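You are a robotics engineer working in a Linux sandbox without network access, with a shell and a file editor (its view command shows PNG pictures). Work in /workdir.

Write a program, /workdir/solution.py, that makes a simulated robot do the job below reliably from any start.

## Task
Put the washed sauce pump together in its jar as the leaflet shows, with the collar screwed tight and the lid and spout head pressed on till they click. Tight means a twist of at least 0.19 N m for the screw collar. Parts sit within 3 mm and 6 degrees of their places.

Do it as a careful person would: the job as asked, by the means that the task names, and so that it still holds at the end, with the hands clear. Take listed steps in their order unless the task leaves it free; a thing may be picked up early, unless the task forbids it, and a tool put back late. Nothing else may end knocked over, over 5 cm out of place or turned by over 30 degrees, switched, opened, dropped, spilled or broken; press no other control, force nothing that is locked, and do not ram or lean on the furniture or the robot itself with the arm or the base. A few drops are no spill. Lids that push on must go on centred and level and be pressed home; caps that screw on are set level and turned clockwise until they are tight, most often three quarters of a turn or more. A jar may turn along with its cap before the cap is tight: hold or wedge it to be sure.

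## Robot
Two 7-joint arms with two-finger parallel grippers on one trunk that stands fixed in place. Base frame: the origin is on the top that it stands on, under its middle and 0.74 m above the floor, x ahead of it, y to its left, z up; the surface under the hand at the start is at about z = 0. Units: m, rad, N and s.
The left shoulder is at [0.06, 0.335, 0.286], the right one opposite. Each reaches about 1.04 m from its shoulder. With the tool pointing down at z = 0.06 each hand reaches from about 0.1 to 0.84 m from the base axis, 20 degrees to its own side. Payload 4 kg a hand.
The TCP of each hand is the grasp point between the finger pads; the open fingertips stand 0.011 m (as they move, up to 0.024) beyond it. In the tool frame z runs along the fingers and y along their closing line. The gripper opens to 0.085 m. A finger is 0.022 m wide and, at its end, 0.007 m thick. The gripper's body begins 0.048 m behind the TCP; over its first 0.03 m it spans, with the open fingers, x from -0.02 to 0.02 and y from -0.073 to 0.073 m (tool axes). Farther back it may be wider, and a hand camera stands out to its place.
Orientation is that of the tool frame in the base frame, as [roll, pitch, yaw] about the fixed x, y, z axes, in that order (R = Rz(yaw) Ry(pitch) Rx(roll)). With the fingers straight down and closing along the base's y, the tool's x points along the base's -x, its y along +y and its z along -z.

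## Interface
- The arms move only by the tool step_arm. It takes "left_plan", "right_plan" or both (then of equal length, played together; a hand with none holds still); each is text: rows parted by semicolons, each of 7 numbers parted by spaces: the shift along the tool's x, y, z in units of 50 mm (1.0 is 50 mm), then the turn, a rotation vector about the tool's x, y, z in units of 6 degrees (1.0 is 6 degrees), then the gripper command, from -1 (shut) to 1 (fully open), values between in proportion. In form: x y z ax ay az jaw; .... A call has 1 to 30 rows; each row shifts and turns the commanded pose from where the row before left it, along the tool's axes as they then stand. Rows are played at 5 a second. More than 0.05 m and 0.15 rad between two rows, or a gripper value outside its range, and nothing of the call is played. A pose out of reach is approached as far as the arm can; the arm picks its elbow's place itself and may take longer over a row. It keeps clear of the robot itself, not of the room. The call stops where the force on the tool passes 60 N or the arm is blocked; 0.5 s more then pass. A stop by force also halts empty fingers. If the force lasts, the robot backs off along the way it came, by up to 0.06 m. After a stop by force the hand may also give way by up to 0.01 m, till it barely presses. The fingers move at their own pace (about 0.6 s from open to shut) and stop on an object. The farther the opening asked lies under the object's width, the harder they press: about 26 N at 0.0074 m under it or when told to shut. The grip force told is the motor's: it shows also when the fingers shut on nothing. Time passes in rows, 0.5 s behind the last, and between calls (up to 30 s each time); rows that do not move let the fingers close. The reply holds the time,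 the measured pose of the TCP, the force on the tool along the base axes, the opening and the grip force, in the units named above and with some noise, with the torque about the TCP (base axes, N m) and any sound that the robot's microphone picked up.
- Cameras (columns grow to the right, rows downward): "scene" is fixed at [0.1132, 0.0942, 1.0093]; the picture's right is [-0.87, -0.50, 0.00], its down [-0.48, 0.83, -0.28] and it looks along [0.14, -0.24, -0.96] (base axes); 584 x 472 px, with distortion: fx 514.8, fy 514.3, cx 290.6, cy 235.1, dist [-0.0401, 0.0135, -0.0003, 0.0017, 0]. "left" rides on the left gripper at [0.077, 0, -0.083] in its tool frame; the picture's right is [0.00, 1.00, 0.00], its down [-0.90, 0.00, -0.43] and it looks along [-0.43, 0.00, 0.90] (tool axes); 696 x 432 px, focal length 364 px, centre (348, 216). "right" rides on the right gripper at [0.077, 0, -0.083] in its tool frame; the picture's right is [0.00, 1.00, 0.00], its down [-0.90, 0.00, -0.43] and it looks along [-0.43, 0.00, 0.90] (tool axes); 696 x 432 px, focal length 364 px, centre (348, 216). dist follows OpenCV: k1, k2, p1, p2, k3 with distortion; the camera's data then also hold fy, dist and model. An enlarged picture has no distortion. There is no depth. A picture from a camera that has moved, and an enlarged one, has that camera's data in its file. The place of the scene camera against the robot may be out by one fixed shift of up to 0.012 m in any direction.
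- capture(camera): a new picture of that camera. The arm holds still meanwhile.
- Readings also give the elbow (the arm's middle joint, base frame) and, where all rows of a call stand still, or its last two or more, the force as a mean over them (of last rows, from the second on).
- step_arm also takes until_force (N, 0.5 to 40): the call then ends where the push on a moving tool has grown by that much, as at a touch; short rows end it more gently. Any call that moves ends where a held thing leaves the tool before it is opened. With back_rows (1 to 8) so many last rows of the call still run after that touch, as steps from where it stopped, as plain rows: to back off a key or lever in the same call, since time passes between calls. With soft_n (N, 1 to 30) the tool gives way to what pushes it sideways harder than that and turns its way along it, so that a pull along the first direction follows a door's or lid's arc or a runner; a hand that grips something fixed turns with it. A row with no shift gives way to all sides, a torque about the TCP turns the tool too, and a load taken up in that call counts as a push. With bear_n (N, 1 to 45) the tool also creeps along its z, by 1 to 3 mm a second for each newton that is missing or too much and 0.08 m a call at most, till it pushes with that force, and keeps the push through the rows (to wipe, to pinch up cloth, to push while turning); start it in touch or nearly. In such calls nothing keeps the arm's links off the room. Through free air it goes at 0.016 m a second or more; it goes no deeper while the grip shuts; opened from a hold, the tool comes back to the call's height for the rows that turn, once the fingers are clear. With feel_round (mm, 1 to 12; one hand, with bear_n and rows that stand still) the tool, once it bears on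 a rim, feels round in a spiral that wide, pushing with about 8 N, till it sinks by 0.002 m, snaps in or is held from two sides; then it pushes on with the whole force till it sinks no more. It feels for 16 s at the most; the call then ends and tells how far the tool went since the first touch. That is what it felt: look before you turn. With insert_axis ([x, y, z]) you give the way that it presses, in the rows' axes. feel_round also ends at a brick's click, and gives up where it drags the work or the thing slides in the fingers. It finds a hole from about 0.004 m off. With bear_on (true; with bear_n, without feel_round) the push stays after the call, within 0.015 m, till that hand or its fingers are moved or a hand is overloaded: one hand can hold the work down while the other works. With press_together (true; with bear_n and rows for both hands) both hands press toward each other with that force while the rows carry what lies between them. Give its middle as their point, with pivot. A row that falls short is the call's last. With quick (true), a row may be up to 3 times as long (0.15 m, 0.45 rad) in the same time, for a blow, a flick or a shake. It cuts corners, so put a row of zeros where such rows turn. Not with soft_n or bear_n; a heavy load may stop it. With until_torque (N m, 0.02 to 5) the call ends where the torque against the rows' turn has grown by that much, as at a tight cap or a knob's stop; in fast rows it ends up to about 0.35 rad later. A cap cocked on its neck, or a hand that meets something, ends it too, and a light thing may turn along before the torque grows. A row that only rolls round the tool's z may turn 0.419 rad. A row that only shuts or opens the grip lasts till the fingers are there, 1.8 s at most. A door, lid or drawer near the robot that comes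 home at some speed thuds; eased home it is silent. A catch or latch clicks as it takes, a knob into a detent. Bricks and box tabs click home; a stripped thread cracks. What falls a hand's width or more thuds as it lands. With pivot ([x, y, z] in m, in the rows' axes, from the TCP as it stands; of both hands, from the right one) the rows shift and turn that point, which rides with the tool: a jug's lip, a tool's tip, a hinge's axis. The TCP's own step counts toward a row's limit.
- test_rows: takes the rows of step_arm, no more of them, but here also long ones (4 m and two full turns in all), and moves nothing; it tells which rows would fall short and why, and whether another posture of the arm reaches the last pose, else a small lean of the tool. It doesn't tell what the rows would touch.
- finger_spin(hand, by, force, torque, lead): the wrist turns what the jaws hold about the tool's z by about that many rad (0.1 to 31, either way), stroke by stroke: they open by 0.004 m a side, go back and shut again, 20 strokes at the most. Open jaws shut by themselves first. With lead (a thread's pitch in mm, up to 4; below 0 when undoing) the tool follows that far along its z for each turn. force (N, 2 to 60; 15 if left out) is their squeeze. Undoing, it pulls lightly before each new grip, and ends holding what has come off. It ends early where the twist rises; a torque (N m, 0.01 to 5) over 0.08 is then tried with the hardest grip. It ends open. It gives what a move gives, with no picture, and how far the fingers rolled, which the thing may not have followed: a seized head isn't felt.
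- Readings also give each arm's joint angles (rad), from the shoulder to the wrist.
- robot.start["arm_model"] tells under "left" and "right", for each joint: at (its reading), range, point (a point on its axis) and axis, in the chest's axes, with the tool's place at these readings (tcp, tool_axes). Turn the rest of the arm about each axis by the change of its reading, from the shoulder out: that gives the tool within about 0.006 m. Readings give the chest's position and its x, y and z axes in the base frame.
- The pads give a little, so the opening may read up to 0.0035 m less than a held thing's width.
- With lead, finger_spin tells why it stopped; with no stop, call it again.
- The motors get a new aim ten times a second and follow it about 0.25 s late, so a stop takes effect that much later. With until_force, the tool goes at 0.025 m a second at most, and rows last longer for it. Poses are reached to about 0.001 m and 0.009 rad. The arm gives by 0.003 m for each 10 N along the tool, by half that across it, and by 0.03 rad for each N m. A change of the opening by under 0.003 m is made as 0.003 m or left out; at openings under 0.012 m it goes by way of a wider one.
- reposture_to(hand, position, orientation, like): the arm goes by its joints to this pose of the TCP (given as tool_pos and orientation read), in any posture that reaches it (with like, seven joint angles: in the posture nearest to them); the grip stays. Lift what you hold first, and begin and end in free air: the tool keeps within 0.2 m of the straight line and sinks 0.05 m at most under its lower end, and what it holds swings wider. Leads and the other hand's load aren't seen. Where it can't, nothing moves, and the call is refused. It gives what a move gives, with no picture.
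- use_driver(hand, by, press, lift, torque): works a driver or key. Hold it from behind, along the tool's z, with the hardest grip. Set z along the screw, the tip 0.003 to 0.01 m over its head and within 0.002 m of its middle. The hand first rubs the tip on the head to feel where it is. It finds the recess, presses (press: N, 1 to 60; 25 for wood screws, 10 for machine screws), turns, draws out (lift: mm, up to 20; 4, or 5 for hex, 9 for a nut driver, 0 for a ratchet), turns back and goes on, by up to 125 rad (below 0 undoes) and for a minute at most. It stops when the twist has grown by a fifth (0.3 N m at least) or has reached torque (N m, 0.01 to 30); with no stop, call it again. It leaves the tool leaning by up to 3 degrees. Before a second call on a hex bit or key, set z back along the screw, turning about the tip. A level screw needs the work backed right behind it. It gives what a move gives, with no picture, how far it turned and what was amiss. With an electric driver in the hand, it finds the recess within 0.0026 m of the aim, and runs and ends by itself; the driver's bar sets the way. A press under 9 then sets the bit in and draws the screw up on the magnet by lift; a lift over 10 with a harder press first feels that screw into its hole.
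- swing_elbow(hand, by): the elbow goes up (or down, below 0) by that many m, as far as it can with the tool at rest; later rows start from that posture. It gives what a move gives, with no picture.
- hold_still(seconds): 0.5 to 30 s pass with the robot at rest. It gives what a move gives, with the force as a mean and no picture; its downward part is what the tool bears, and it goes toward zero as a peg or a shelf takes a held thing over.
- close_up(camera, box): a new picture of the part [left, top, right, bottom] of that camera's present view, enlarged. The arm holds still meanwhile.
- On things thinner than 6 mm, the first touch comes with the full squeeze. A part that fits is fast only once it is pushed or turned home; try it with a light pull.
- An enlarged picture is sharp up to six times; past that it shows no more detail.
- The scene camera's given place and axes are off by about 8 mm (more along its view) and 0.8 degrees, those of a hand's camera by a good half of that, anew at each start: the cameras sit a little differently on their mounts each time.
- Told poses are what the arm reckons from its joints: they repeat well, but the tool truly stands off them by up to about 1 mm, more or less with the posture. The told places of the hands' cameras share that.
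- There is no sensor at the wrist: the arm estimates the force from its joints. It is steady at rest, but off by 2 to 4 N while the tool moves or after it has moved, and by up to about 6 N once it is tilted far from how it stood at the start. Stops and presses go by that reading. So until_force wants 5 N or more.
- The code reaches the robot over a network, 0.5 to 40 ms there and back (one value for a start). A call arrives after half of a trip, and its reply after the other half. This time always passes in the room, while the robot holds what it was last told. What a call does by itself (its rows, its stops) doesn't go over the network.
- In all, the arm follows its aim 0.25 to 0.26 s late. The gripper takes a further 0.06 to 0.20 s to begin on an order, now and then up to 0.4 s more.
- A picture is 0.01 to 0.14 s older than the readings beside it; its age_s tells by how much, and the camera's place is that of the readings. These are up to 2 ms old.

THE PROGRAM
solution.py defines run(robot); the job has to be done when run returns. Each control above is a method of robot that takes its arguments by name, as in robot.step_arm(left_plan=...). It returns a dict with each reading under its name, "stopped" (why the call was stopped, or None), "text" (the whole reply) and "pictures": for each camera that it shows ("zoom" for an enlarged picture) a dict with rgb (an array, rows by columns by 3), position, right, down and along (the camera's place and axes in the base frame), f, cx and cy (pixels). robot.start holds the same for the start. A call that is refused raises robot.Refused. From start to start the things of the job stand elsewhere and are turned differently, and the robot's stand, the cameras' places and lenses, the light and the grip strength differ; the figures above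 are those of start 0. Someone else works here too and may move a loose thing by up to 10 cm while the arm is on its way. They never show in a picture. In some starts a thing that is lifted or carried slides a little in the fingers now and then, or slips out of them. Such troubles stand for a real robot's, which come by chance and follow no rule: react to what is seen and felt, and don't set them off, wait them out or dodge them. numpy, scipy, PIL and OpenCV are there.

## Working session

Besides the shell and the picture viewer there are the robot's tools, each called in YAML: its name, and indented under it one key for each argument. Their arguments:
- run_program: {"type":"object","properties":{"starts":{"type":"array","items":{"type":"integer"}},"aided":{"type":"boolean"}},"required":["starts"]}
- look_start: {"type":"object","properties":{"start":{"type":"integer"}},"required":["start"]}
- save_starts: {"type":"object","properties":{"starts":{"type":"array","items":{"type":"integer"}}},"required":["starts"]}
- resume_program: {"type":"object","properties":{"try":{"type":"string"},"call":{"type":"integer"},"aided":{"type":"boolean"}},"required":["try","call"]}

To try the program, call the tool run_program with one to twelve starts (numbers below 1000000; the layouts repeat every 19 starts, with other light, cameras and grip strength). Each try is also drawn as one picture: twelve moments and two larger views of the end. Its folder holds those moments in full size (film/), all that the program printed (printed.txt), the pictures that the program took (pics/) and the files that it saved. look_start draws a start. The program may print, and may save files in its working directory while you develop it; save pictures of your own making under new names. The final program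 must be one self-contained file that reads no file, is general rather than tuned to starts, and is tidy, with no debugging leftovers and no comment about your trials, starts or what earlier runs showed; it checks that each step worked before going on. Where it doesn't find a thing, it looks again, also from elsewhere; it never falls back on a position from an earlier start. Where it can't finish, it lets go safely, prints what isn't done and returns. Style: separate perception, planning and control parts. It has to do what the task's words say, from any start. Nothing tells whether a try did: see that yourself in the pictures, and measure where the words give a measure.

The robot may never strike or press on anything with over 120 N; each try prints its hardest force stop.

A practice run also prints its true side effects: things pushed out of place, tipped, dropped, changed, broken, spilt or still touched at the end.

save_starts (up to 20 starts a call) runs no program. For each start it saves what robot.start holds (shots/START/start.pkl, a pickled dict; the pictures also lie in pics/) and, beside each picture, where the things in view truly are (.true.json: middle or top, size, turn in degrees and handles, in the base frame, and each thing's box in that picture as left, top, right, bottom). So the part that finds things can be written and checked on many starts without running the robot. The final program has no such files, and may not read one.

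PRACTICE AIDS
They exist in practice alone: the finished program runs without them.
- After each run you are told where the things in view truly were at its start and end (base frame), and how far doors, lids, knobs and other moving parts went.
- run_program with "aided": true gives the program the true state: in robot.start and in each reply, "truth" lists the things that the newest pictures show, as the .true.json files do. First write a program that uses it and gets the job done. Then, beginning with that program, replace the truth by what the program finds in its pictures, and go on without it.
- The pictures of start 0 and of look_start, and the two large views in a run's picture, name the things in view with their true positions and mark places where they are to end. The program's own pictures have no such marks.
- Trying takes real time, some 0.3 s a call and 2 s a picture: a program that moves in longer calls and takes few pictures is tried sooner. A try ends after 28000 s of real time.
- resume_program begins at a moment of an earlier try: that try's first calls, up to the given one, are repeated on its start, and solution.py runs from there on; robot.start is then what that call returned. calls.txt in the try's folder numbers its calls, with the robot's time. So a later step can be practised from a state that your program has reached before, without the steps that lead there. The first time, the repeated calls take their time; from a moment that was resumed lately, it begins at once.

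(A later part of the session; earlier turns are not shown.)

```bash
cd /workdir && cat src/80_job.py
```

```text
class Assembly:
    """Puts the parts in, one by one, and looks after each step whether it has worked."""
    ROUNDS = 16             # of looking and acting, for one part
    HOVER = 0.05            # a hand stops this far over its goal to look
    CARRY_STEP = 0.015
    HOME = 2 * MM           # a part that is seen or felt this near its seat counts as home
    SQUARE = 0.045          # a part that is seen turned by less than this counts as square to the jar
    TIGHT = 0.28            # N m

    def __init__(self, bench):
        self.bench, self.tried = bench, []
        self.grasp, self.hold, self.source = None, None, None

    @property
    def arm(self):
        return self.bench.arm

    def install(self, part):
        """Does for the part whatever its state calls for, over and over, till it is home."""
        self.bench.sounds.clear()
        self.tried.clear()
        troubled = False
        for _ in range(self.ROUNDS):
            try:
                if troubled:
                    self.let_go()
                    self.bench.locate_stack()
                troubled = False
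                if self.advance(part):
                    return self.bench.add_to_stack(part)
            except Trouble as trouble:
                print(f"{part.name}: {trouble}")
                troubled = True
        raise DeadEnd(f"the {part.name} would not go in")

    def advance(self, part):
        """Looks where the part is and takes it one step further. Returns whether it is home."""
        bench = self.bench
        if not bench.find_threaded(part):
            bench.locate(part.name)
            bench.review([bench.look()], part.name, "leaflet")
        elif self.drive_home(part):
            return True
        pose, options, obstacles = self.situation(part)
        if is_standing(pose):
            plan, carry_out = plan_insertion(part, pose, options, obstacles, bench.poses["jar"], bench.top), self.insert
        else:
            plan, carry_out = plan_righting(part, pose, options, obstacles), self.rearrange
        if plan:
            carry_out(part, *plan)
        else:
            self.make_room(part)
        return False

    def situation(self, part):
        """The part's pose, the grasps for it that have not been tried yet, and what stands round it."""
        pose, obstacles = self.bench.poses[part.name], self.bench.obstacles(part.name)
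        options = grasps(part, pose, obstacles)
        return pose, [grasp for grasp in options if not any(map(grasp.is_like, self.tried))] or options, obstacles

    def make_room(self, part):
        """Shifts a part that cannot be dealt with where it lies, or else a loose one that hems it in."""
        bench = self.bench
        for mover in (part, *bench.neighbours(part)):
            if mover is not part:
                bench.locate(mover.name)
            plan = plan_shift(mover, *self.situation(mover))
            if plan:
                return self.rearrange(mover, *plan)
        bench.review(bench.tour(), part.name)
        raise Trouble("neither hand can take it where it lies")

    # Taking, carrying and putting down

    def pick(self, part, grasp):
        """Comes down on the part, looks once more that it is still there, and grips it."""
        bench, tool, pose = self.bench, grasp.tool, self.bench.poses[part.name]
        self.tried.append(grasp)
        bench.use(grasp.side)
        self.arm.set_fingers(grasp.opening)
        self.arm.travel(raised(tool, self.HOVER))
        for height in (self.HOVER, 0):
            self.arm.descend(raised(tool, height))
            seen = bench.measure(part.name, pose, 0.008 if height else 0.004)
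            if seen.support < part.thing.credible:
                raise Trouble("it is no longer where it was seen")
            shift = (transform(seen.pose, grasp.place * UP) - transform(pose, grasp.place * UP)) * (1, 1, 0)
            tool, pose = shifted(tool, shift), seen.pose if height else shifted(pose, shift)
            bench.place(part.name, pose)
        self.arm.move(tool, step=2 * MM)
        self.arm.set_fingers(0)
        self.arm.settle()
        self.grasp, self.source, self.hold = grasp, tool, inverse(self.arm.pose) @ pose
        self.check_hold(part)

    def check_hold(self, part):
        self.bench.poses[part.name] = self.arm.pose @ self.hold
        if not self.arm.holds(self.grasp.width):
            raise Trouble("it is not between the fingers")

    def carry(self, part, goal):
        """Takes the held part up, across and down to the tool's goal."""
        path = route(self.arm.side, raised(self.arm.aim, 0.03), goal, loaded_hand(self.grasp, self.hold),
                     self.bench.obstacles(part.name))
        if path:
            self.arm.move(*path, step=self.CARRY_STEP)
            self.arm.descend(goal, self.CARRY_STEP)
        else:
            self.arm.travel(goal)
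        self.check_hold(part)

    def measure_hold(self, part):
        """Looks how the part sits between the fingers. The glints on a polished one would only mislead."""
        self.arm.settle()
        self.check_hold(part)
        if not part.covers:
            guess = self.arm.pose @ self.hold
            pads = self.arm.pose @ make_pose((fingertip(self.grasp.width) - PAD) * UP)
            fit = fit_held(part.thing, guess, self.bench.zoom(part.name, guess, 0.015), pads)
            if fit.support < part.thing.credible:
                raise Trouble("it does not sit between the fingers as it should")
            self.hold = inverse(self.arm.pose) @ fit.pose
            self.bench.poses[part.name] = fit.pose

    def open_fingers(self):
        grasp, self.grasp = self.grasp, None
        self.bench.poses[grasp.part.name] = self.arm.pose @ self.hold
        self.arm.set_fingers(grasp.opening)

    def release(self, part):
        """Opens the fingers and draws them up past the part."""
        self.open_fingers()
        top = part.thing.shape.heights(self.bench.poses[part.name])[1]
        self.arm.move(raised(self.arm.aim, max(top + self.HOVER - self.arm.aim[2, 3], 0.02)), step=self.CARRY_STEP)

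    def put_down(self, part, tool):
        """Carries the part to where the tool's pose lets it rest on the table, and leaves it there."""
        self.carry(part, raised(tool, 0.03))
        spare = lowest_point(tool, hand_boxes(self.grasp.width) + hand_boxes(self.grasp.opening)) - 2 * MM
        self.arm.feel(raised(tool, -np.clip(spare, 0, 6 * MM)), 6, step=2 * MM)
        self.release(part)

    def let_go(self):
        """After trouble: puts back what is still held, and brings the hand up into free air."""
        if self.grasp and self.arm.holds(self.grasp.width):
            try:
                self.put_down(self.grasp.part, self.source)
            except Trouble as trouble:
                print(f"It cannot be put back: {trouble}")
        if self.grasp:
            self.open_fingers()
        self.arm.rise()

    def rearrange(self, part, grasp, tool):
        self.pick(part, grasp)
        self.put_down(part, tool)

    # Putting in

    def line_up(self, part):
        """The tool's pose that has the held part upright on the axis of its host, with its bottom at z = 0."""
        bench = self.bench
        self.measure_hold(part)
        host = bench.measure(part.host, bench.poses[part.host], 0.005)
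        if host.support < THINGS[part.host].credible:
            raise Trouble(f"the {part.host} is not where it was")
        if THINGS[part.host].period:
            bench.place(part.host, host.pose)
        mouth = THINGS[part.host].top(host.pose)
        yaw = yaw_of(self.arm.pose @ self.hold)
        if part.snaps:
            yaw += wrap(yaw_of(bench.poses["jar"]) - yaw, np.pi / 2)
        return upright(*mouth[:2], 0, yaw) @ inverse(self.hold)

    def insert(self, part, grasp, tool):
        """Fetches a standing part and lowers it into or onto the parts before it."""
        bench = self.bench
        self.pick(part, grasp)
        tool = raised(tool, -(tool @ self.hold)[2, 3])
        hover, mouth = bench.top + self.HOVER, THINGS[part.host].shape.heights(bench.poses[part.host])[1]
        self.carry(part, raised(tool, hover))
        for _ in range(3):
            planned, tool = tool, self.line_up(part)
            if distance(planned, tool) > 4 * MM or angle_between(planned, tool) > 0.1:
                self.arm.move(raised(tool, hover), step=5 * MM)
                tool = self.line_up(part)
            if self.lower(part, tool, mouth):
                return self.release(part)
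            self.arm.move(raised(tool, hover), step=self.CARRY_STEP)
        raise Trouble(f"it catches on the {part.host}")

    def lower(self, part, tool, mouth):
        """Lowers the held part as far as it goes and the fingers have room. Returns whether it has gone in."""
        arm, bench = self.arm, self.bench
        ready = raised(tool, mouth + 4 * MM)
        arm.move(raised(tool, bench.top + 0.015), step=0.01)
        if self.meets(part, ready) is not None:
            return False
        arm.trim(ready)
        hand = hand_boxes(self.grasp.width) + hand_boxes(self.grasp.opening)
        reach = mouth + 4 * MM - part.seat + (8 if part.snaps else 2) * MM
        bottom = raised(arm.aim, -lowest_release(ready, hand, bench.obstacles(part.name), reach))
        height = self.meets(part, bottom)
        for twist in (0.2, -0.4):
            if height is not None and part.seat + 0.01 < height < mouth - 5 * MM and not part.snaps:
                bottom, eased = turned(bottom, twist, bench.poses[part.name][:3, 3]), raised(arm.aim, 0.012)
                arm.move(eased, raised(bottom, eased[2, 3] - bottom[2, 3]), step=5 * MM)
                height = self.meets(part, bottom)
        gone_in = height is None or height < max(mouth - 5 * MM, part.seat + 4 * MM)
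        if gone_in and part.snaps:
            arm.feel(bottom, 22, step=MM)
        return gone_in

    def meets(self, part, tool):
        """Feels its way to the tool's pose. Returns the height at which the held part is stopped, or None."""
        touched = self.arm.feel(tool, 8, step=3 * MM)
        self.check_hold(part)
        return self.bench.poses[part.name][2, 3] if touched else None

    # Driving home

    def awaits_click(self, part):
        """Whether the part has yet to click, or something has popped out again."""
        return self.bench.sounds[-1] == "pop" if self.bench.sounds else part.snaps

    def drive_home(self, part):
        """Presses or screws down a part that sits on the axis. Returns whether it is then home."""
        if part.thread:
            self.screw_down(part)
        elif not part.snaps and self.bench.poses[part.name][2, 3] < part.home + self.HOME:
            return True
        height = self.press(part, 28 if part.snaps else 15)
        if self.awaits_click(part):
            height = self.press(part, 40)
        if part.thread and height > part.home + self.HOME:
            self.unscrew(part)
        is_home = height < part.home + self.HOME and not self.awaits_click(part)
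        if is_home and part.name == "spout":
            self.square_up(part)
        return is_home

    def square_up(self, part):
        """Turns the part about its axis till it is seen to be square to the jar."""
        bench = self.bench
        for _ in range(4):
            if not bench.find_threaded(part):
                break
            pose, jar = bench.poses[part.name], bench.poses["jar"]
            askew = wrap(yaw_of(pose) - yaw_of(jar), np.pi / 2)
            if abs(askew) < self.SQUARE:
                return
            plan = plan_insertion(part, *self.situation(part), jar, bench.top)
            if not plan:
                break
            self.pick(part, plan[0])
            self.arm.move(turned(self.arm.aim, -askew, pose[:3, 3]), rest=2)
            self.release(part)
        raise Trouble("it is not seen to be square to the jar")

    def press(self, part, force):
        """Pushes the part down with the fingertips. Returns the height at which it is then felt to sit."""
        arm, pose = self.arm, self.bench.poses[part.name]
        tool = fingers_down(arm.side, arm.roll, part.thing.top(pose), fingertip(part.press) * UP)
        arm.set_fingers(part.press)
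        arm.travel(raised(tool, 0.015))
        arm.feel(raised(tool, 5 * MM), 8)
        arm.feel(raised(tool, part.home - pose[2, 3] - force / 2 * MM), force, step=MM if force > 20 else 2 * MM)
        height = pose[2, 3] + arm.pose[2, 3] - tool[2, 3]
        arm.move(raised(tool, 0.04))
        return height

    def come_round(self, part):
        """Brings the open fingers round a part that sits on the axis."""
        arm, pose = self.arm, self.bench.poses[part.name]
        tool = fingers_down(arm.side, 0, pose[:3, 3] + part.hold * UP, fingertip(part.width) * UP)
        arm.set_fingers(part.width + 0.016)
        arm.travel(tool)
        arm.trim(tool)

    def unscrew(self, part):
        """Undoes a part that has got tight too early, and leaves it loose on its neck."""
        self.come_round(part)
        self.arm.screw(-20, -3 * MM, 1.0)
        self.arm.set_fingers(part.width + 0.016)
        self.arm.move(raised(self.arm.aim, self.HOVER), step=self.CARRY_STEP)
        raise Trouble("it got tight before it was down")

    def screw_down(self, part):
        """Screws the part down, then feels in small steps that it is tight."""
        arm = self.arm
        self.come_round(part)
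        if not any(arm.screw(20, 3 * MM, 0.25) for _ in range(3)):
            raise Trouble("it turns without getting tight")
        arm.move(turned(arm.aim, 0.6), turned(arm.aim, 0.55), rest=3)
        idle, twists = arm.twist, []
        arm.set_fingers(0)
        while len(twists) < 12 and not (len(twists) > 2 and np.mean(twists[-3:]) > self.TIGHT):
            arm.move(turned(arm.aim, -0.015), rest=3)
            twists.append(abs(arm.twist - idle))
        arm.set_fingers(part.width + 0.016)
        arm.move(raised(arm.aim, self.HOVER), step=self.CARRY_STEP)
        if np.mean(twists[-3:]) <= self.TIGHT:
            raise Trouble("it is not tight yet")


def run(robot):
    bench = Bench(robot)
    assembly = Assembly(bench)
    try:
        bench.survey()
        for part in PARTS:
            assembly.install(part)
            print(f"The {part.name} is in.")
    except (Trouble, DeadEnd) as reason:
        missing = [part.name for part in PARTS if part.name not in bench.stack]
        print(f"Stopped: {reason}. Not put in: {', '.join(missing)}.")
    try:
        assembly.let_go()
        bench.arm.travel(lookouts(bench.side)[0])
    except Trouble as trouble:
        print(f"The hand is not back in its place: {trouble}")
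```

```bash
cd /workdir && cat src/25_parts.py src/27_hand.py src/35_finding.py
```

```text
# ======================================================================================
# The things of the job. Each has its origin under its axis, where it meets the table when it stands.
# ======================================================================================

@dataclass
class Thing:
    """What a thing looks like, and how it can lie on the table."""
    shape: Shape
    colour: str
    period: float = 0.0     # the turn after which it looks the same when it stands; 0 where it is round
    falls: tuple = ()       # the other ways in which it comes to rest, as degrees about its y and then its x axis
    swing: float = np.pi    # how far it may stand turned
    bulk: Shape = None      # what it hides of other things, where its shape has gaps
    sure: float = 0.6       # the support that leaves no doubt about a fit

    @cached_property
    def lies(self):
        """Its poses at rest, the standing one first."""
        return [self.shape.resting(Rotation.from_euler("yx", fall, degrees=True).as_matrix())
                for fall in ((0, 0), *self.falls)]

    @cached_property
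    def leanings(self):
        """Its poses with all the tilts that it can have when something props it up."""
        step = np.clip(0.015 / self.shape.radius, 0.2, 0.4)
        most = np.pi if len(self.lies) > 1 else 0.7
        spins = np.arange(0, self.period, max(2 * step, self.period / 6)) if self.period else [0]
        return [self.shape.resting(turn(tilt * LEFT) @ turn(spin * UP))
                for tilt in np.arange(step, most, step) for spin in spins]

    @property
    def credible(self):
        """The least support with which a fit is believed."""
        return 0.75 * self.sure

    @property
    def coarse_step(self):
        """The step at which a wide view is searched for it."""
        return float(np.clip(self.shape.radius / 9, 2.5 * MM, 8 * MM))

    def middle(self, pose):
        return transform(pose, self.shape.middle)

    def top(self, pose):
        return transform(pose, 2 * self.shape.middle[2] * UP)

    def on_table(self, pose):
        """The pose in which it would come to rest on the table, straight under the given one."""
        axis = pose[:3, 2]
        tilt = min(map(tilt_of, self.lies), key=lambda tilt: abs(tilt - tilt_of(pose)))
        rotation = turn((tilt - tilt_of(pose)) * unit(np.cross(UP, axis))) @ pose[:3, :3]
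        return shifted(self.shape.resting(rotation), self.middle(pose) * (1, 1, 0))


def lying_along(start, direction):
    """A frame at start (in mm) whose z axis runs in the given direction of the y-z plane."""
    return make_pose(np.array(start) * MM, turn([np.arctan2(-direction[0], direction[1]), 0, 0]))


ON_SIDE, OVERTURNED = (90, 0), (180, 0)
THINGS = dict(
    jar=Thing(Shape(Turned([(0, 0), (14, 0), (14, 9), (13, 10), (0, 10)], core=(63, 63)),
                    Turned([(4, 10), (10, 10), (10, 99), (9, 100), (5, 100), (4, 99)], core=(50, 50), blank=(0,)),
                    grain=4 * MM),
              "grey", np.pi / 2),
    leaflet=Thing(Shape(Turned([(0, -2), (1, -2), (1, 0), (0, 0)], core=(152, 209), blank=(1,),
                               frame=make_pose((0.0765, 0, 0.1335), turn([0, -np.radians(60), 0]))), grain=0.012),
                  "grey", 2 * np.pi, swing=0.4),
    lid=Thing(Shape(Turned([(0, 8), (11, 8), (11, 12), (9, 14), (0, 14)], core=(50, 50), hole=16.3),
                    Turned([(1, 0), (3.5, 0), (3.5, 8), (1, 8)], core=(50, 50)),
                    Turned([(16.3, 8), (22.2, 8), (22.2, 14), (22.2, 33), (21.2, 34), (18.3, 34), (16.3, 32)],
                           blank=(0, 1))),
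              "grey", np.pi / 2),
    spout=Thing(Shape(Turned([(8.6, 0), (18, 0), (19, 1), (19, 30), (17, 32), (0, 32), (0, 14), (6, 14), (6, 2.5)]),
                      Turned([(0, 0), (5.2, 0), (5.2, 60), (0, 60)], frame=lying_along((0, -18, 22), (-1, 0)),
                             blank=(1, 2)),
                      Turned([(0, 0), (5.2, 0), (5.2, 13), (0, 13)], frame=lying_along((0, -80.5, 20), (-0.45, -0.9)),
                             blank=(1,))),
                "red", 2 * np.pi, ((90, 9), (-90, 9), OVERTURNED)),
    bush=Thing(Shape(Turned([(8.6, 0), (11.4, 0), (12.4, 1), (12.4, 8), (20.4, 8), (20.4, 16.6), (20, 17),
                             (6.8, 17), (6.4, 16.6), (6.4, 2.2)])),
               "blue", 0, (ON_SIDE, OVERTURNED)),
    ring=Thing(Shape(Turned([(8.6, 0), (13.5, 0), (13.9, 0.4), (13.9, 15.6), (13.5, 16), (8.6, 16),
                             (6.7, 14.1), (6.7, 1.9)])),
               "yellow", 0, (ON_SIDE,)),
    collar=Thing(Shape(Turned([(23, 0), (28, 0), (28, 34.5), (26.5, 36), (10.3, 36), (9.8, 35.5), (9.8, 32),
                               (23, 32)])),
                 "grey", 0, (ON_SIDE, OVERTURNED)),
    barrel=Thing(Shape(Turned([(0, 0), (13, 0), (16, 3), (16, 114), (21, 114), (21, 121.6), (20.6, 122),
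                               (15, 122), (13, 120), (13, 10), (0, 10)], blank=(9,))),
                 "grey", 0, ((87.5, 0),)),
    rest=Thing(Shape(Turned([(0, 0), (1, 0), (1, 10), (0, 10)], core=(24, 24)),
                     Turned([(5.5, 10), (9.3, 10), (9.3, 20), (5.5, 20)], blank=(0,))),
               "plain", np.pi / 2),
    spring=Thing(Shape(Coil(11, 1, [(0, 1), (1, 3), (9, 55), (10, 57)])), "grey", 2 * np.pi, (ON_SIDE,),
                 bulk=Shape(Turned([(10, 0), (12, 0), (12, 58), (10, 58)])), sure=0.42),
    plunger=Thing(Shape(Turned([(0, 0), (10.4, 0), (12.4, 2), (12.4, 16), (6, 16), (6, 94.2), (4.2, 96), (0, 96)])),
                  "plain", 0, ((94.7, 0),), sure=0.55),
    ball=Thing(Shape(Sphere(9)), "plain"),
)

POST = Shape(Turned([(0, 0), (52, 0), (52, 300), (0, 300)]), grain=0.01)
TRUNK = Shape(Turned([(0, 0), (65, 0), (65, 300), (0, 300)]), grain=0.01)
FIXTURES = [(POST, upright(0.06, 0.335)), (POST, upright(0.06, -0.335)), (TRUNK, upright(0, 0))]
HAND_CAMERA = np.array([0.077, 0, -0.083])


def fingertip(opening):
    """How far the fingertips stand beyond the TCP."""
    return float(np.sqrt(0.05715 ** 2 - (opening / 2 - 0.0054) ** 2)) - 0.0325


def hand_boxes(opening):
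    """Boxes round the hand and the wrist, in the tool frame."""
    tip, half = fingertip(opening), opening / 2
    boxes = [Box((-0.02, -0.038, -0.08), (0.02, 0.038, -0.048)),
             Box((-0.056, -0.045, -0.15), (0.045, 0.045, -0.076)),
             Box((0.04, -0.022, -0.12), (0.098, 0.022, -0.074)),
             Box((-0.05, -0.05, -0.36), (0.09, 0.05, -0.145))]
    for side in (-1, 1):
        boxes += [Box((-0.011, side * half, tip - 0.006), (0.011, side * (half + 0.0075), tip)),
                  Box((-0.011, side * half, tip - 0.045), (0.011, side * (half + 0.015), tip - 0.006)),
                  Box((-0.02, side * max(half - 0.012, 0.007), -0.08), (0.02, side * (half + 0.035), tip - 0.045))]
    return boxes


@dataclass
class Part:
    """How one part goes in, and how it is held."""
    name: str
    host: str               # the thing whose top it is aimed at
    seat: float             # the height at which it comes to rest there
    width: float            # where the fingers hold it when it stands
    hold: float             # how far over its bottom the fingertips are then
    waist: float = 0.0      # where they hold it after a fall
    places: tuple = ()      # the places along its axis that have this width, the best first
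    press: float = None     # the opening with which the fingertips can press on its top
    snaps: bool = False
    thread: float = 0.0     # how far it is screwed down from its seat
    covers: tuple = None    # for a polished part that sinks into the barrel: a circle there that it then hides

    @property
    def thing(self):
        return THINGS[self.name]

    @property
    def home(self):
        return self.seat - self.thread

    @property
    def may_drop(self):
        """How high over the table it may be let go. A slender part would topple."""
        width, _, height = np.ptp(self.thing.shape.surface, axis=0)
        return 0.015 if height < width else MM


PARTS = (
    Part("lid", "jar", 0.092, 0.0444, 0.018, press=0.032, snaps=True),
    Part("barrel", "lid", 0.014, 0.042, 0.108, waist=0.032, places=(0.075, 0.055, 0.092, 0.035), press=0.028),
    Part("ball", "barrel", 0.020, 0.018, 0.002, covers=(0.004, 0.006)),
    Part("spring", "barrel", 0.040, 0.024, 0.043, waist=0.024, places=(0.036, 0.022), covers=(0.0113, 0.026)),
    Part("plunger", "barrel", 0.098, 0.012, 0.078, waist=0.012, places=(0.062, 0.045, 0.08), press=0.0),
    Part("bush", "plunger", 0.128, 0.0408, 0.005, waist=0.0408, places=(0.012,), press=0.018),
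    Part("collar", "lid", 0.123, 0.056, 0.020, waist=0.056, places=(0.018,), press=0.032, thread=0.009),
    Part("ring", "plunger", 0.150, 0.0278, 0.003, waist=0.0278, places=(0.008,), press=0.015),
    Part("spout", "plunger", 0.180, 0.038, 0.012, waist=0.038, places=(0.008, 0.002), press=0.0, snaps=True),
)
def glance(thing, pose, views, shifts):
    """Like search, over several wide views, where it also counts that the thing stands out by its colour."""
    totals, counts = np.zeros((2, len(shifts)))
    for view in views:
        pixels = view.project_shifted(transform(pose, thing.shape.samples), shifts)
        inside = sample(view.picture.coloured(thing.colour), pixels)
        shares = (inside != 0).mean(axis=1)
        counts += shares
        likely = (inside > 0).mean(axis=1) > 0.1 + 0.25 * shares
        if likely.any():
            around = sample(view.picture.coloured(thing.colour), 2 * pixels[likely] - pixels[likely].mean(axis=1)[:, None])
            totals[likely] += ((around < 0).mean(axis=1) - (inside[likely] < 0).mean(axis=1)) / 2 * shares[likely]
            totals[likely] += edge_scores(thing, pose, view, shifts[likely], 0.6 * thing.coarse_step)
    scores = totals / (counts + 0.5)
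    return Fit(shifted(pose, shifts[np.argmax(scores)]), float(scores.max()))


def rate(thing, pose, views):
    """How well wide views, taken together, bear out that the thing is near the pose. None if they cannot tell."""
    shares = np.array([view.shows(transform(pose, thing.shape.samples)).mean() for view in views])
    clearest = [i for i in np.argsort(-shares)[:3] if shares[i] > 0.4]
    if shares[clearest].sum() < 0.75:
        return None
    fits = [fit_resting(thing, pose, views[i], 8 * MM) for i in clearest]
    looks = [glance(thing, fit.pose, [views[i]], np.zeros((1, 3))).support for i, fit in zip(clearest, fits)]
    return Fit(best_of(fits).pose, float(np.mean([fit.support for fit in fits]) + np.mean(looks)) / 2)


def scan(thing, lies, views, region, height=0.0):
    """The places, the best first, where wide views show the thing in one of these lies on a level top."""
    tile, places, cleared = 0.12, [], [view.cleared(height) for view in views]
    shifts = lattice(tile / 2, thing.coarse_step)
    poses = [pose for lie in lies for pose in turns_of(thing, raised(lie, height), 2.5 * thing.coarse_step,
                                                     thing.swing)]
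    for x, y in product(*(np.arange(low, high, tile) + tile / 2 for low, high in region)):
        points = thing.middle(poses[0]) + (x, y, 0) + shifts
        near = [view for view in cleared if view.covers(points).any()]
        if any(sample(view.picture.coloured(thing.colour), view.project(points[None])).max() > 0 for view in near):
            places += [glance(thing, shifted(pose, (x, y, 0)), near, shifts) for pose in poses]
    return distinct(thing, filter(None, (rate(thing, fit.pose, views) for fit in distinct(thing, places)[:4])))


def distinct(thing, fits):
    """The fits, the best first, without those that lie right next to a better one."""
    kept = []
    for fit in sorted(fits, key=lambda fit: -fit.support):
        middle = thing.middle(fit.pose)
        if fit.support > 0 and all(np.linalg.norm(middle - thing.middle(other.pose)) > 0.01 for other in kept):
            kept.append(fit)
    return kept


def settle(thing, pose, views, reach):
    """Refines the pose of a thing that may slide, turn and roll, but that keeps its height and its tilt."""
    axis = pose[:3, 2]
    if abs(axis[2]) > 0.7:
        frame, spread = make_pose(thing.middle(pose)), (0.01, 0.01, 0.4 * MM, 0.003, 0.003, 0.5)
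    else:
        frame = upright(*thing.middle(pose), np.arctan2(axis[1], axis[0]))
        spread = (0.01, 0.01, 0.4 * MM, 0.5 * (thing.period > 0), 0.005, 0.2)
    return refine(thing, pose, views, frame, spread, reach)


def fit_resting(thing, guess, view, reach):
    """The best fit, within reach of the guess, of a thing that rests in the same way."""
    step = max(reach / 8, MM)
    swing = np.pi if thing.shape.radius < 0.04 else 1.5 * reach / thing.shape.radius
    rough = best_of(search(thing, pose, [view], lattice(reach, step), step)
                    for pose in turns_of(thing, guess, 3 * step, swing)).pose
    return best_of(settle(thing, pose, [view], 2 * step) for pose in (guess, rough))


def fit_loose(thing, guess, views, reach):
    """The best fit near the guess of a thing that may lie in any way, even on or against another one."""
    step = max(thing.shape.radius / 14, 2 * MM)
    foot = np.append(thing.middle(guess)[:2], thing.shape.heights(guess)[0])
    shifts = np.vstack([lattice(reach, step) + height * UP for height in np.arange(0, 0.021, step)])

    def best_in(lies):
        rough = [search(thing, shifted(pose, foot), views, shifts, step)
                 for lie in lies for pose in turns_of(thing, lie, 3 * step)]
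        return best_of(refine(thing, fit.pose, views, make_pose(thing.middle(fit.pose)), 3 * [0.005] + 3 * [0.2],
                              2 * step) for fit in sorted(rough, key=lambda fit: -fit.support)[:8])

    free = best_in(thing.lies)
    if thing.sure / 4 < free.support < thing.sure:
        free = best_of([free, best_in(thing.leanings)])
    grounded = settle(thing, thing.on_table(free.pose), views, 2 * MM)
    return grounded if grounded.support > 0.9 * free.support else free


def fit_held(thing, guess, view, pads):
    """The best fit of a thing that may have slid down or swung between the pads, whose frame is given."""
    slides = np.outer(np.arange(-4, 21) * MM, -guess[:3, 2])
    swung = [displaced(guess, (0, 0, 0, 0, angle, 0), pads) for angle in np.linspace(-0.2, 0.2, 17)]
    rough = best_of(search(thing, pose, [view], slides, MM) for pose in swung).pose
    return best_of(refine(thing, pose, [view], pads, (0.7 * MM, 0.5 * MM, 5 * MM, 0.01, 0.05, 0.03), 2 * MM)
                   for pose in (guess, rough))


def fit_threaded(thing, guess, view, rise):
    """The best fit of a thing that stands on the upright axis of the guess, up to rise above it."""
    angles = np.linspace(-0.3, 0.3, 13) if thing.period else [0]
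    poses = [raised(turned(guess, angle), height) for angle in angles for height in np.arange(0, rise, 2 * MM)]
    rough = best_of(search(thing, pose, [view], lattice(MM, MM), MM) for pose in poses).pose
    spread = (0.5 * MM, 0.5 * MM, 5 * MM, 0.02, 0.02, 0.2)
    return refine(thing, rough, [view], make_pose(thing.top(rough)), spread, 2 * MM)


def covers_dark(barrel, view, radius, height):
    """Whether something bright hides this circle of the barrel's black valve seat, in a view down its bore."""
    def brightness(radius, height):
        circle = np.array([radius * heading(angle) + height * UP for angle in np.linspace(0, 2 * np.pi, 48)])
        return np.median(sample(view.picture.rgb, view.project(transform(barrel, circle))[None]))

    return brightness(radius, height) > 0.7 * brightness(0.013, 0.1)


def calibrate(thing, guess, views):
    """The correction of a camera's mount, and the pose of a thing on the table, that explain all its views."""
    spread = np.array([0.005, 0.005, 0.005, 0.008, 0.008, 0.008, 0.02, 0.02, 0.0005, 0.002, 0.002, 0.1])

    def unpack(values):
        steps = values * spread
        return make_pose(steps[:3], turn(steps[3:6])), displaced(guess, steps[6:], guess)

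    def residuals(values):
        correction, pose = unpack(values)
        return np.concatenate([found.residuals(inverse(view.pose @ correction) @ pose, scale / 2)
                               for view, found in zip(views, matches)] + [values])

    values, matches, shifts = np.zeros(12), [], lattice(0.024, 3 * MM, np.eye(3))
    for view in views:
        rough = best_of(search(thing, pose, [view], shifts, 2.5 * MM) for pose in turns_of(thing, guess, 5 * MM, 0.05))
        alone = refine(thing, rough.pose, [view], rough.pose, (0.02, 0.02, 0.02, 0.015, 0.015, 0.1), 4 * MM)
        matches.append(match_edges(thing.shape, alone.pose, view, MM))
    for scale, reach in zip(np.array([10, 3, 1.5, 0.8, 0.4]) * MM, np.array([3, 1.5, 0.8, 0.4, 0.4]) * MM):
        values = least_squares(residuals, values, max_nfev=10).x
        correction, pose = unpack(values)
        matches = [match_edges(thing.shape, pose, view.corrected(correction), reach) for view in views]
    return correction, Fit(pose, float(np.median([judge(thing, pose, [view.corrected(correction)]).support
                                                  for view in views])))


def face_label(jar, views):
    """The jar's pose, turned by quarters so that its -y wall is the one with the most print on it."""
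    across, up = np.meshgrid(np.arange(-36, 36, 0.5) * MM, np.arange(47, 60) * MM)
    wall = np.column_stack([across.ravel(), np.full(across.size, -0.0603), up.ravel()])

    def print_on(pose):
        points, amounts = transform(pose, wall), []
        for view in views:
            if unit(view.eye - points.mean(axis=0)) @ -pose[:3, 1] > 0.1 and view.shows(points).all():
                shades = np.log(sample(view.picture.rgb, view.project(points).reshape(*up.shape, 2))[..., 1] + 10.0)
                amounts.append(cv2.morphologyEx(shades, cv2.MORPH_BLACKHAT, np.ones((1, 13), np.uint8)).mean())
        return np.median(amounts) if amounts else 0.025

    return max((turned(jar, quarter * np.pi / 2) for quarter in range(4)), key=print_on)


class Camera:
    """The camera on one hand. Its pose follows from that of the tool, read at rest."""

    def __init__(self, robot, arm):
        self.robot, self.arm, self.calibrated = robot, arm, False
        picture = robot.start["pictures"][arm.side]
        axes = Rotation.from_matrix(np.column_stack([picture[axis] for axis in ("right", "down", "along")]))
        self.mount = inverse(arm.pose) @ make_pose(picture["position"], axes.as_matrix())
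        self.lens = View(picture, np.eye(4))

    def capture(self):
        self.arm.settle()
        return self.robot.capture(camera=self.arm.side)["pictures"][self.arm.side]

    @cached_property
    def table_tint(self):
        """How the table under the hand looks to this camera."""
        view = View(self.capture(), self.arm.pose @ self.mount)
        table = lattice(0.15, 0.01) + self.arm.pose[:3, 3] * (1, 1, 0)
        return np.median(sample(view.picture.tint(), view.project(table[None, view.covers(table)]))[0], axis=0)

    def look(self):
        return View(self.capture(), self.arm.pose @ self.mount, self.table_tint)

    def zoom(self, points, margin):
        """An enlarged view of the points, with margin metres to spare around them."""
        self.arm.settle()
        pose = self.arm.pose @ self.mount
        local = transform(inverse(pose), points)
        pixels, spare = self.lens.project(local), margin / self.lens.pixel_size(local.mean(axis=0))
        low, high = np.clip([pixels.min(axis=0) - spare, pixels.max(axis=0) + spare], 0, self.lens.size)
        size = self.lens.size * max(*(high - low) / self.lens.size, 1 / 6)
        corner = np.clip((low + high - size) / 2, 0, self.lens.size - size)
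        box = [int(value) for value in (*corner, *(corner + size))]
        return View(self.robot.close_up(camera=self.arm.side, box=box)["pictures"]["zoom"], pose, self.table_tint)
```

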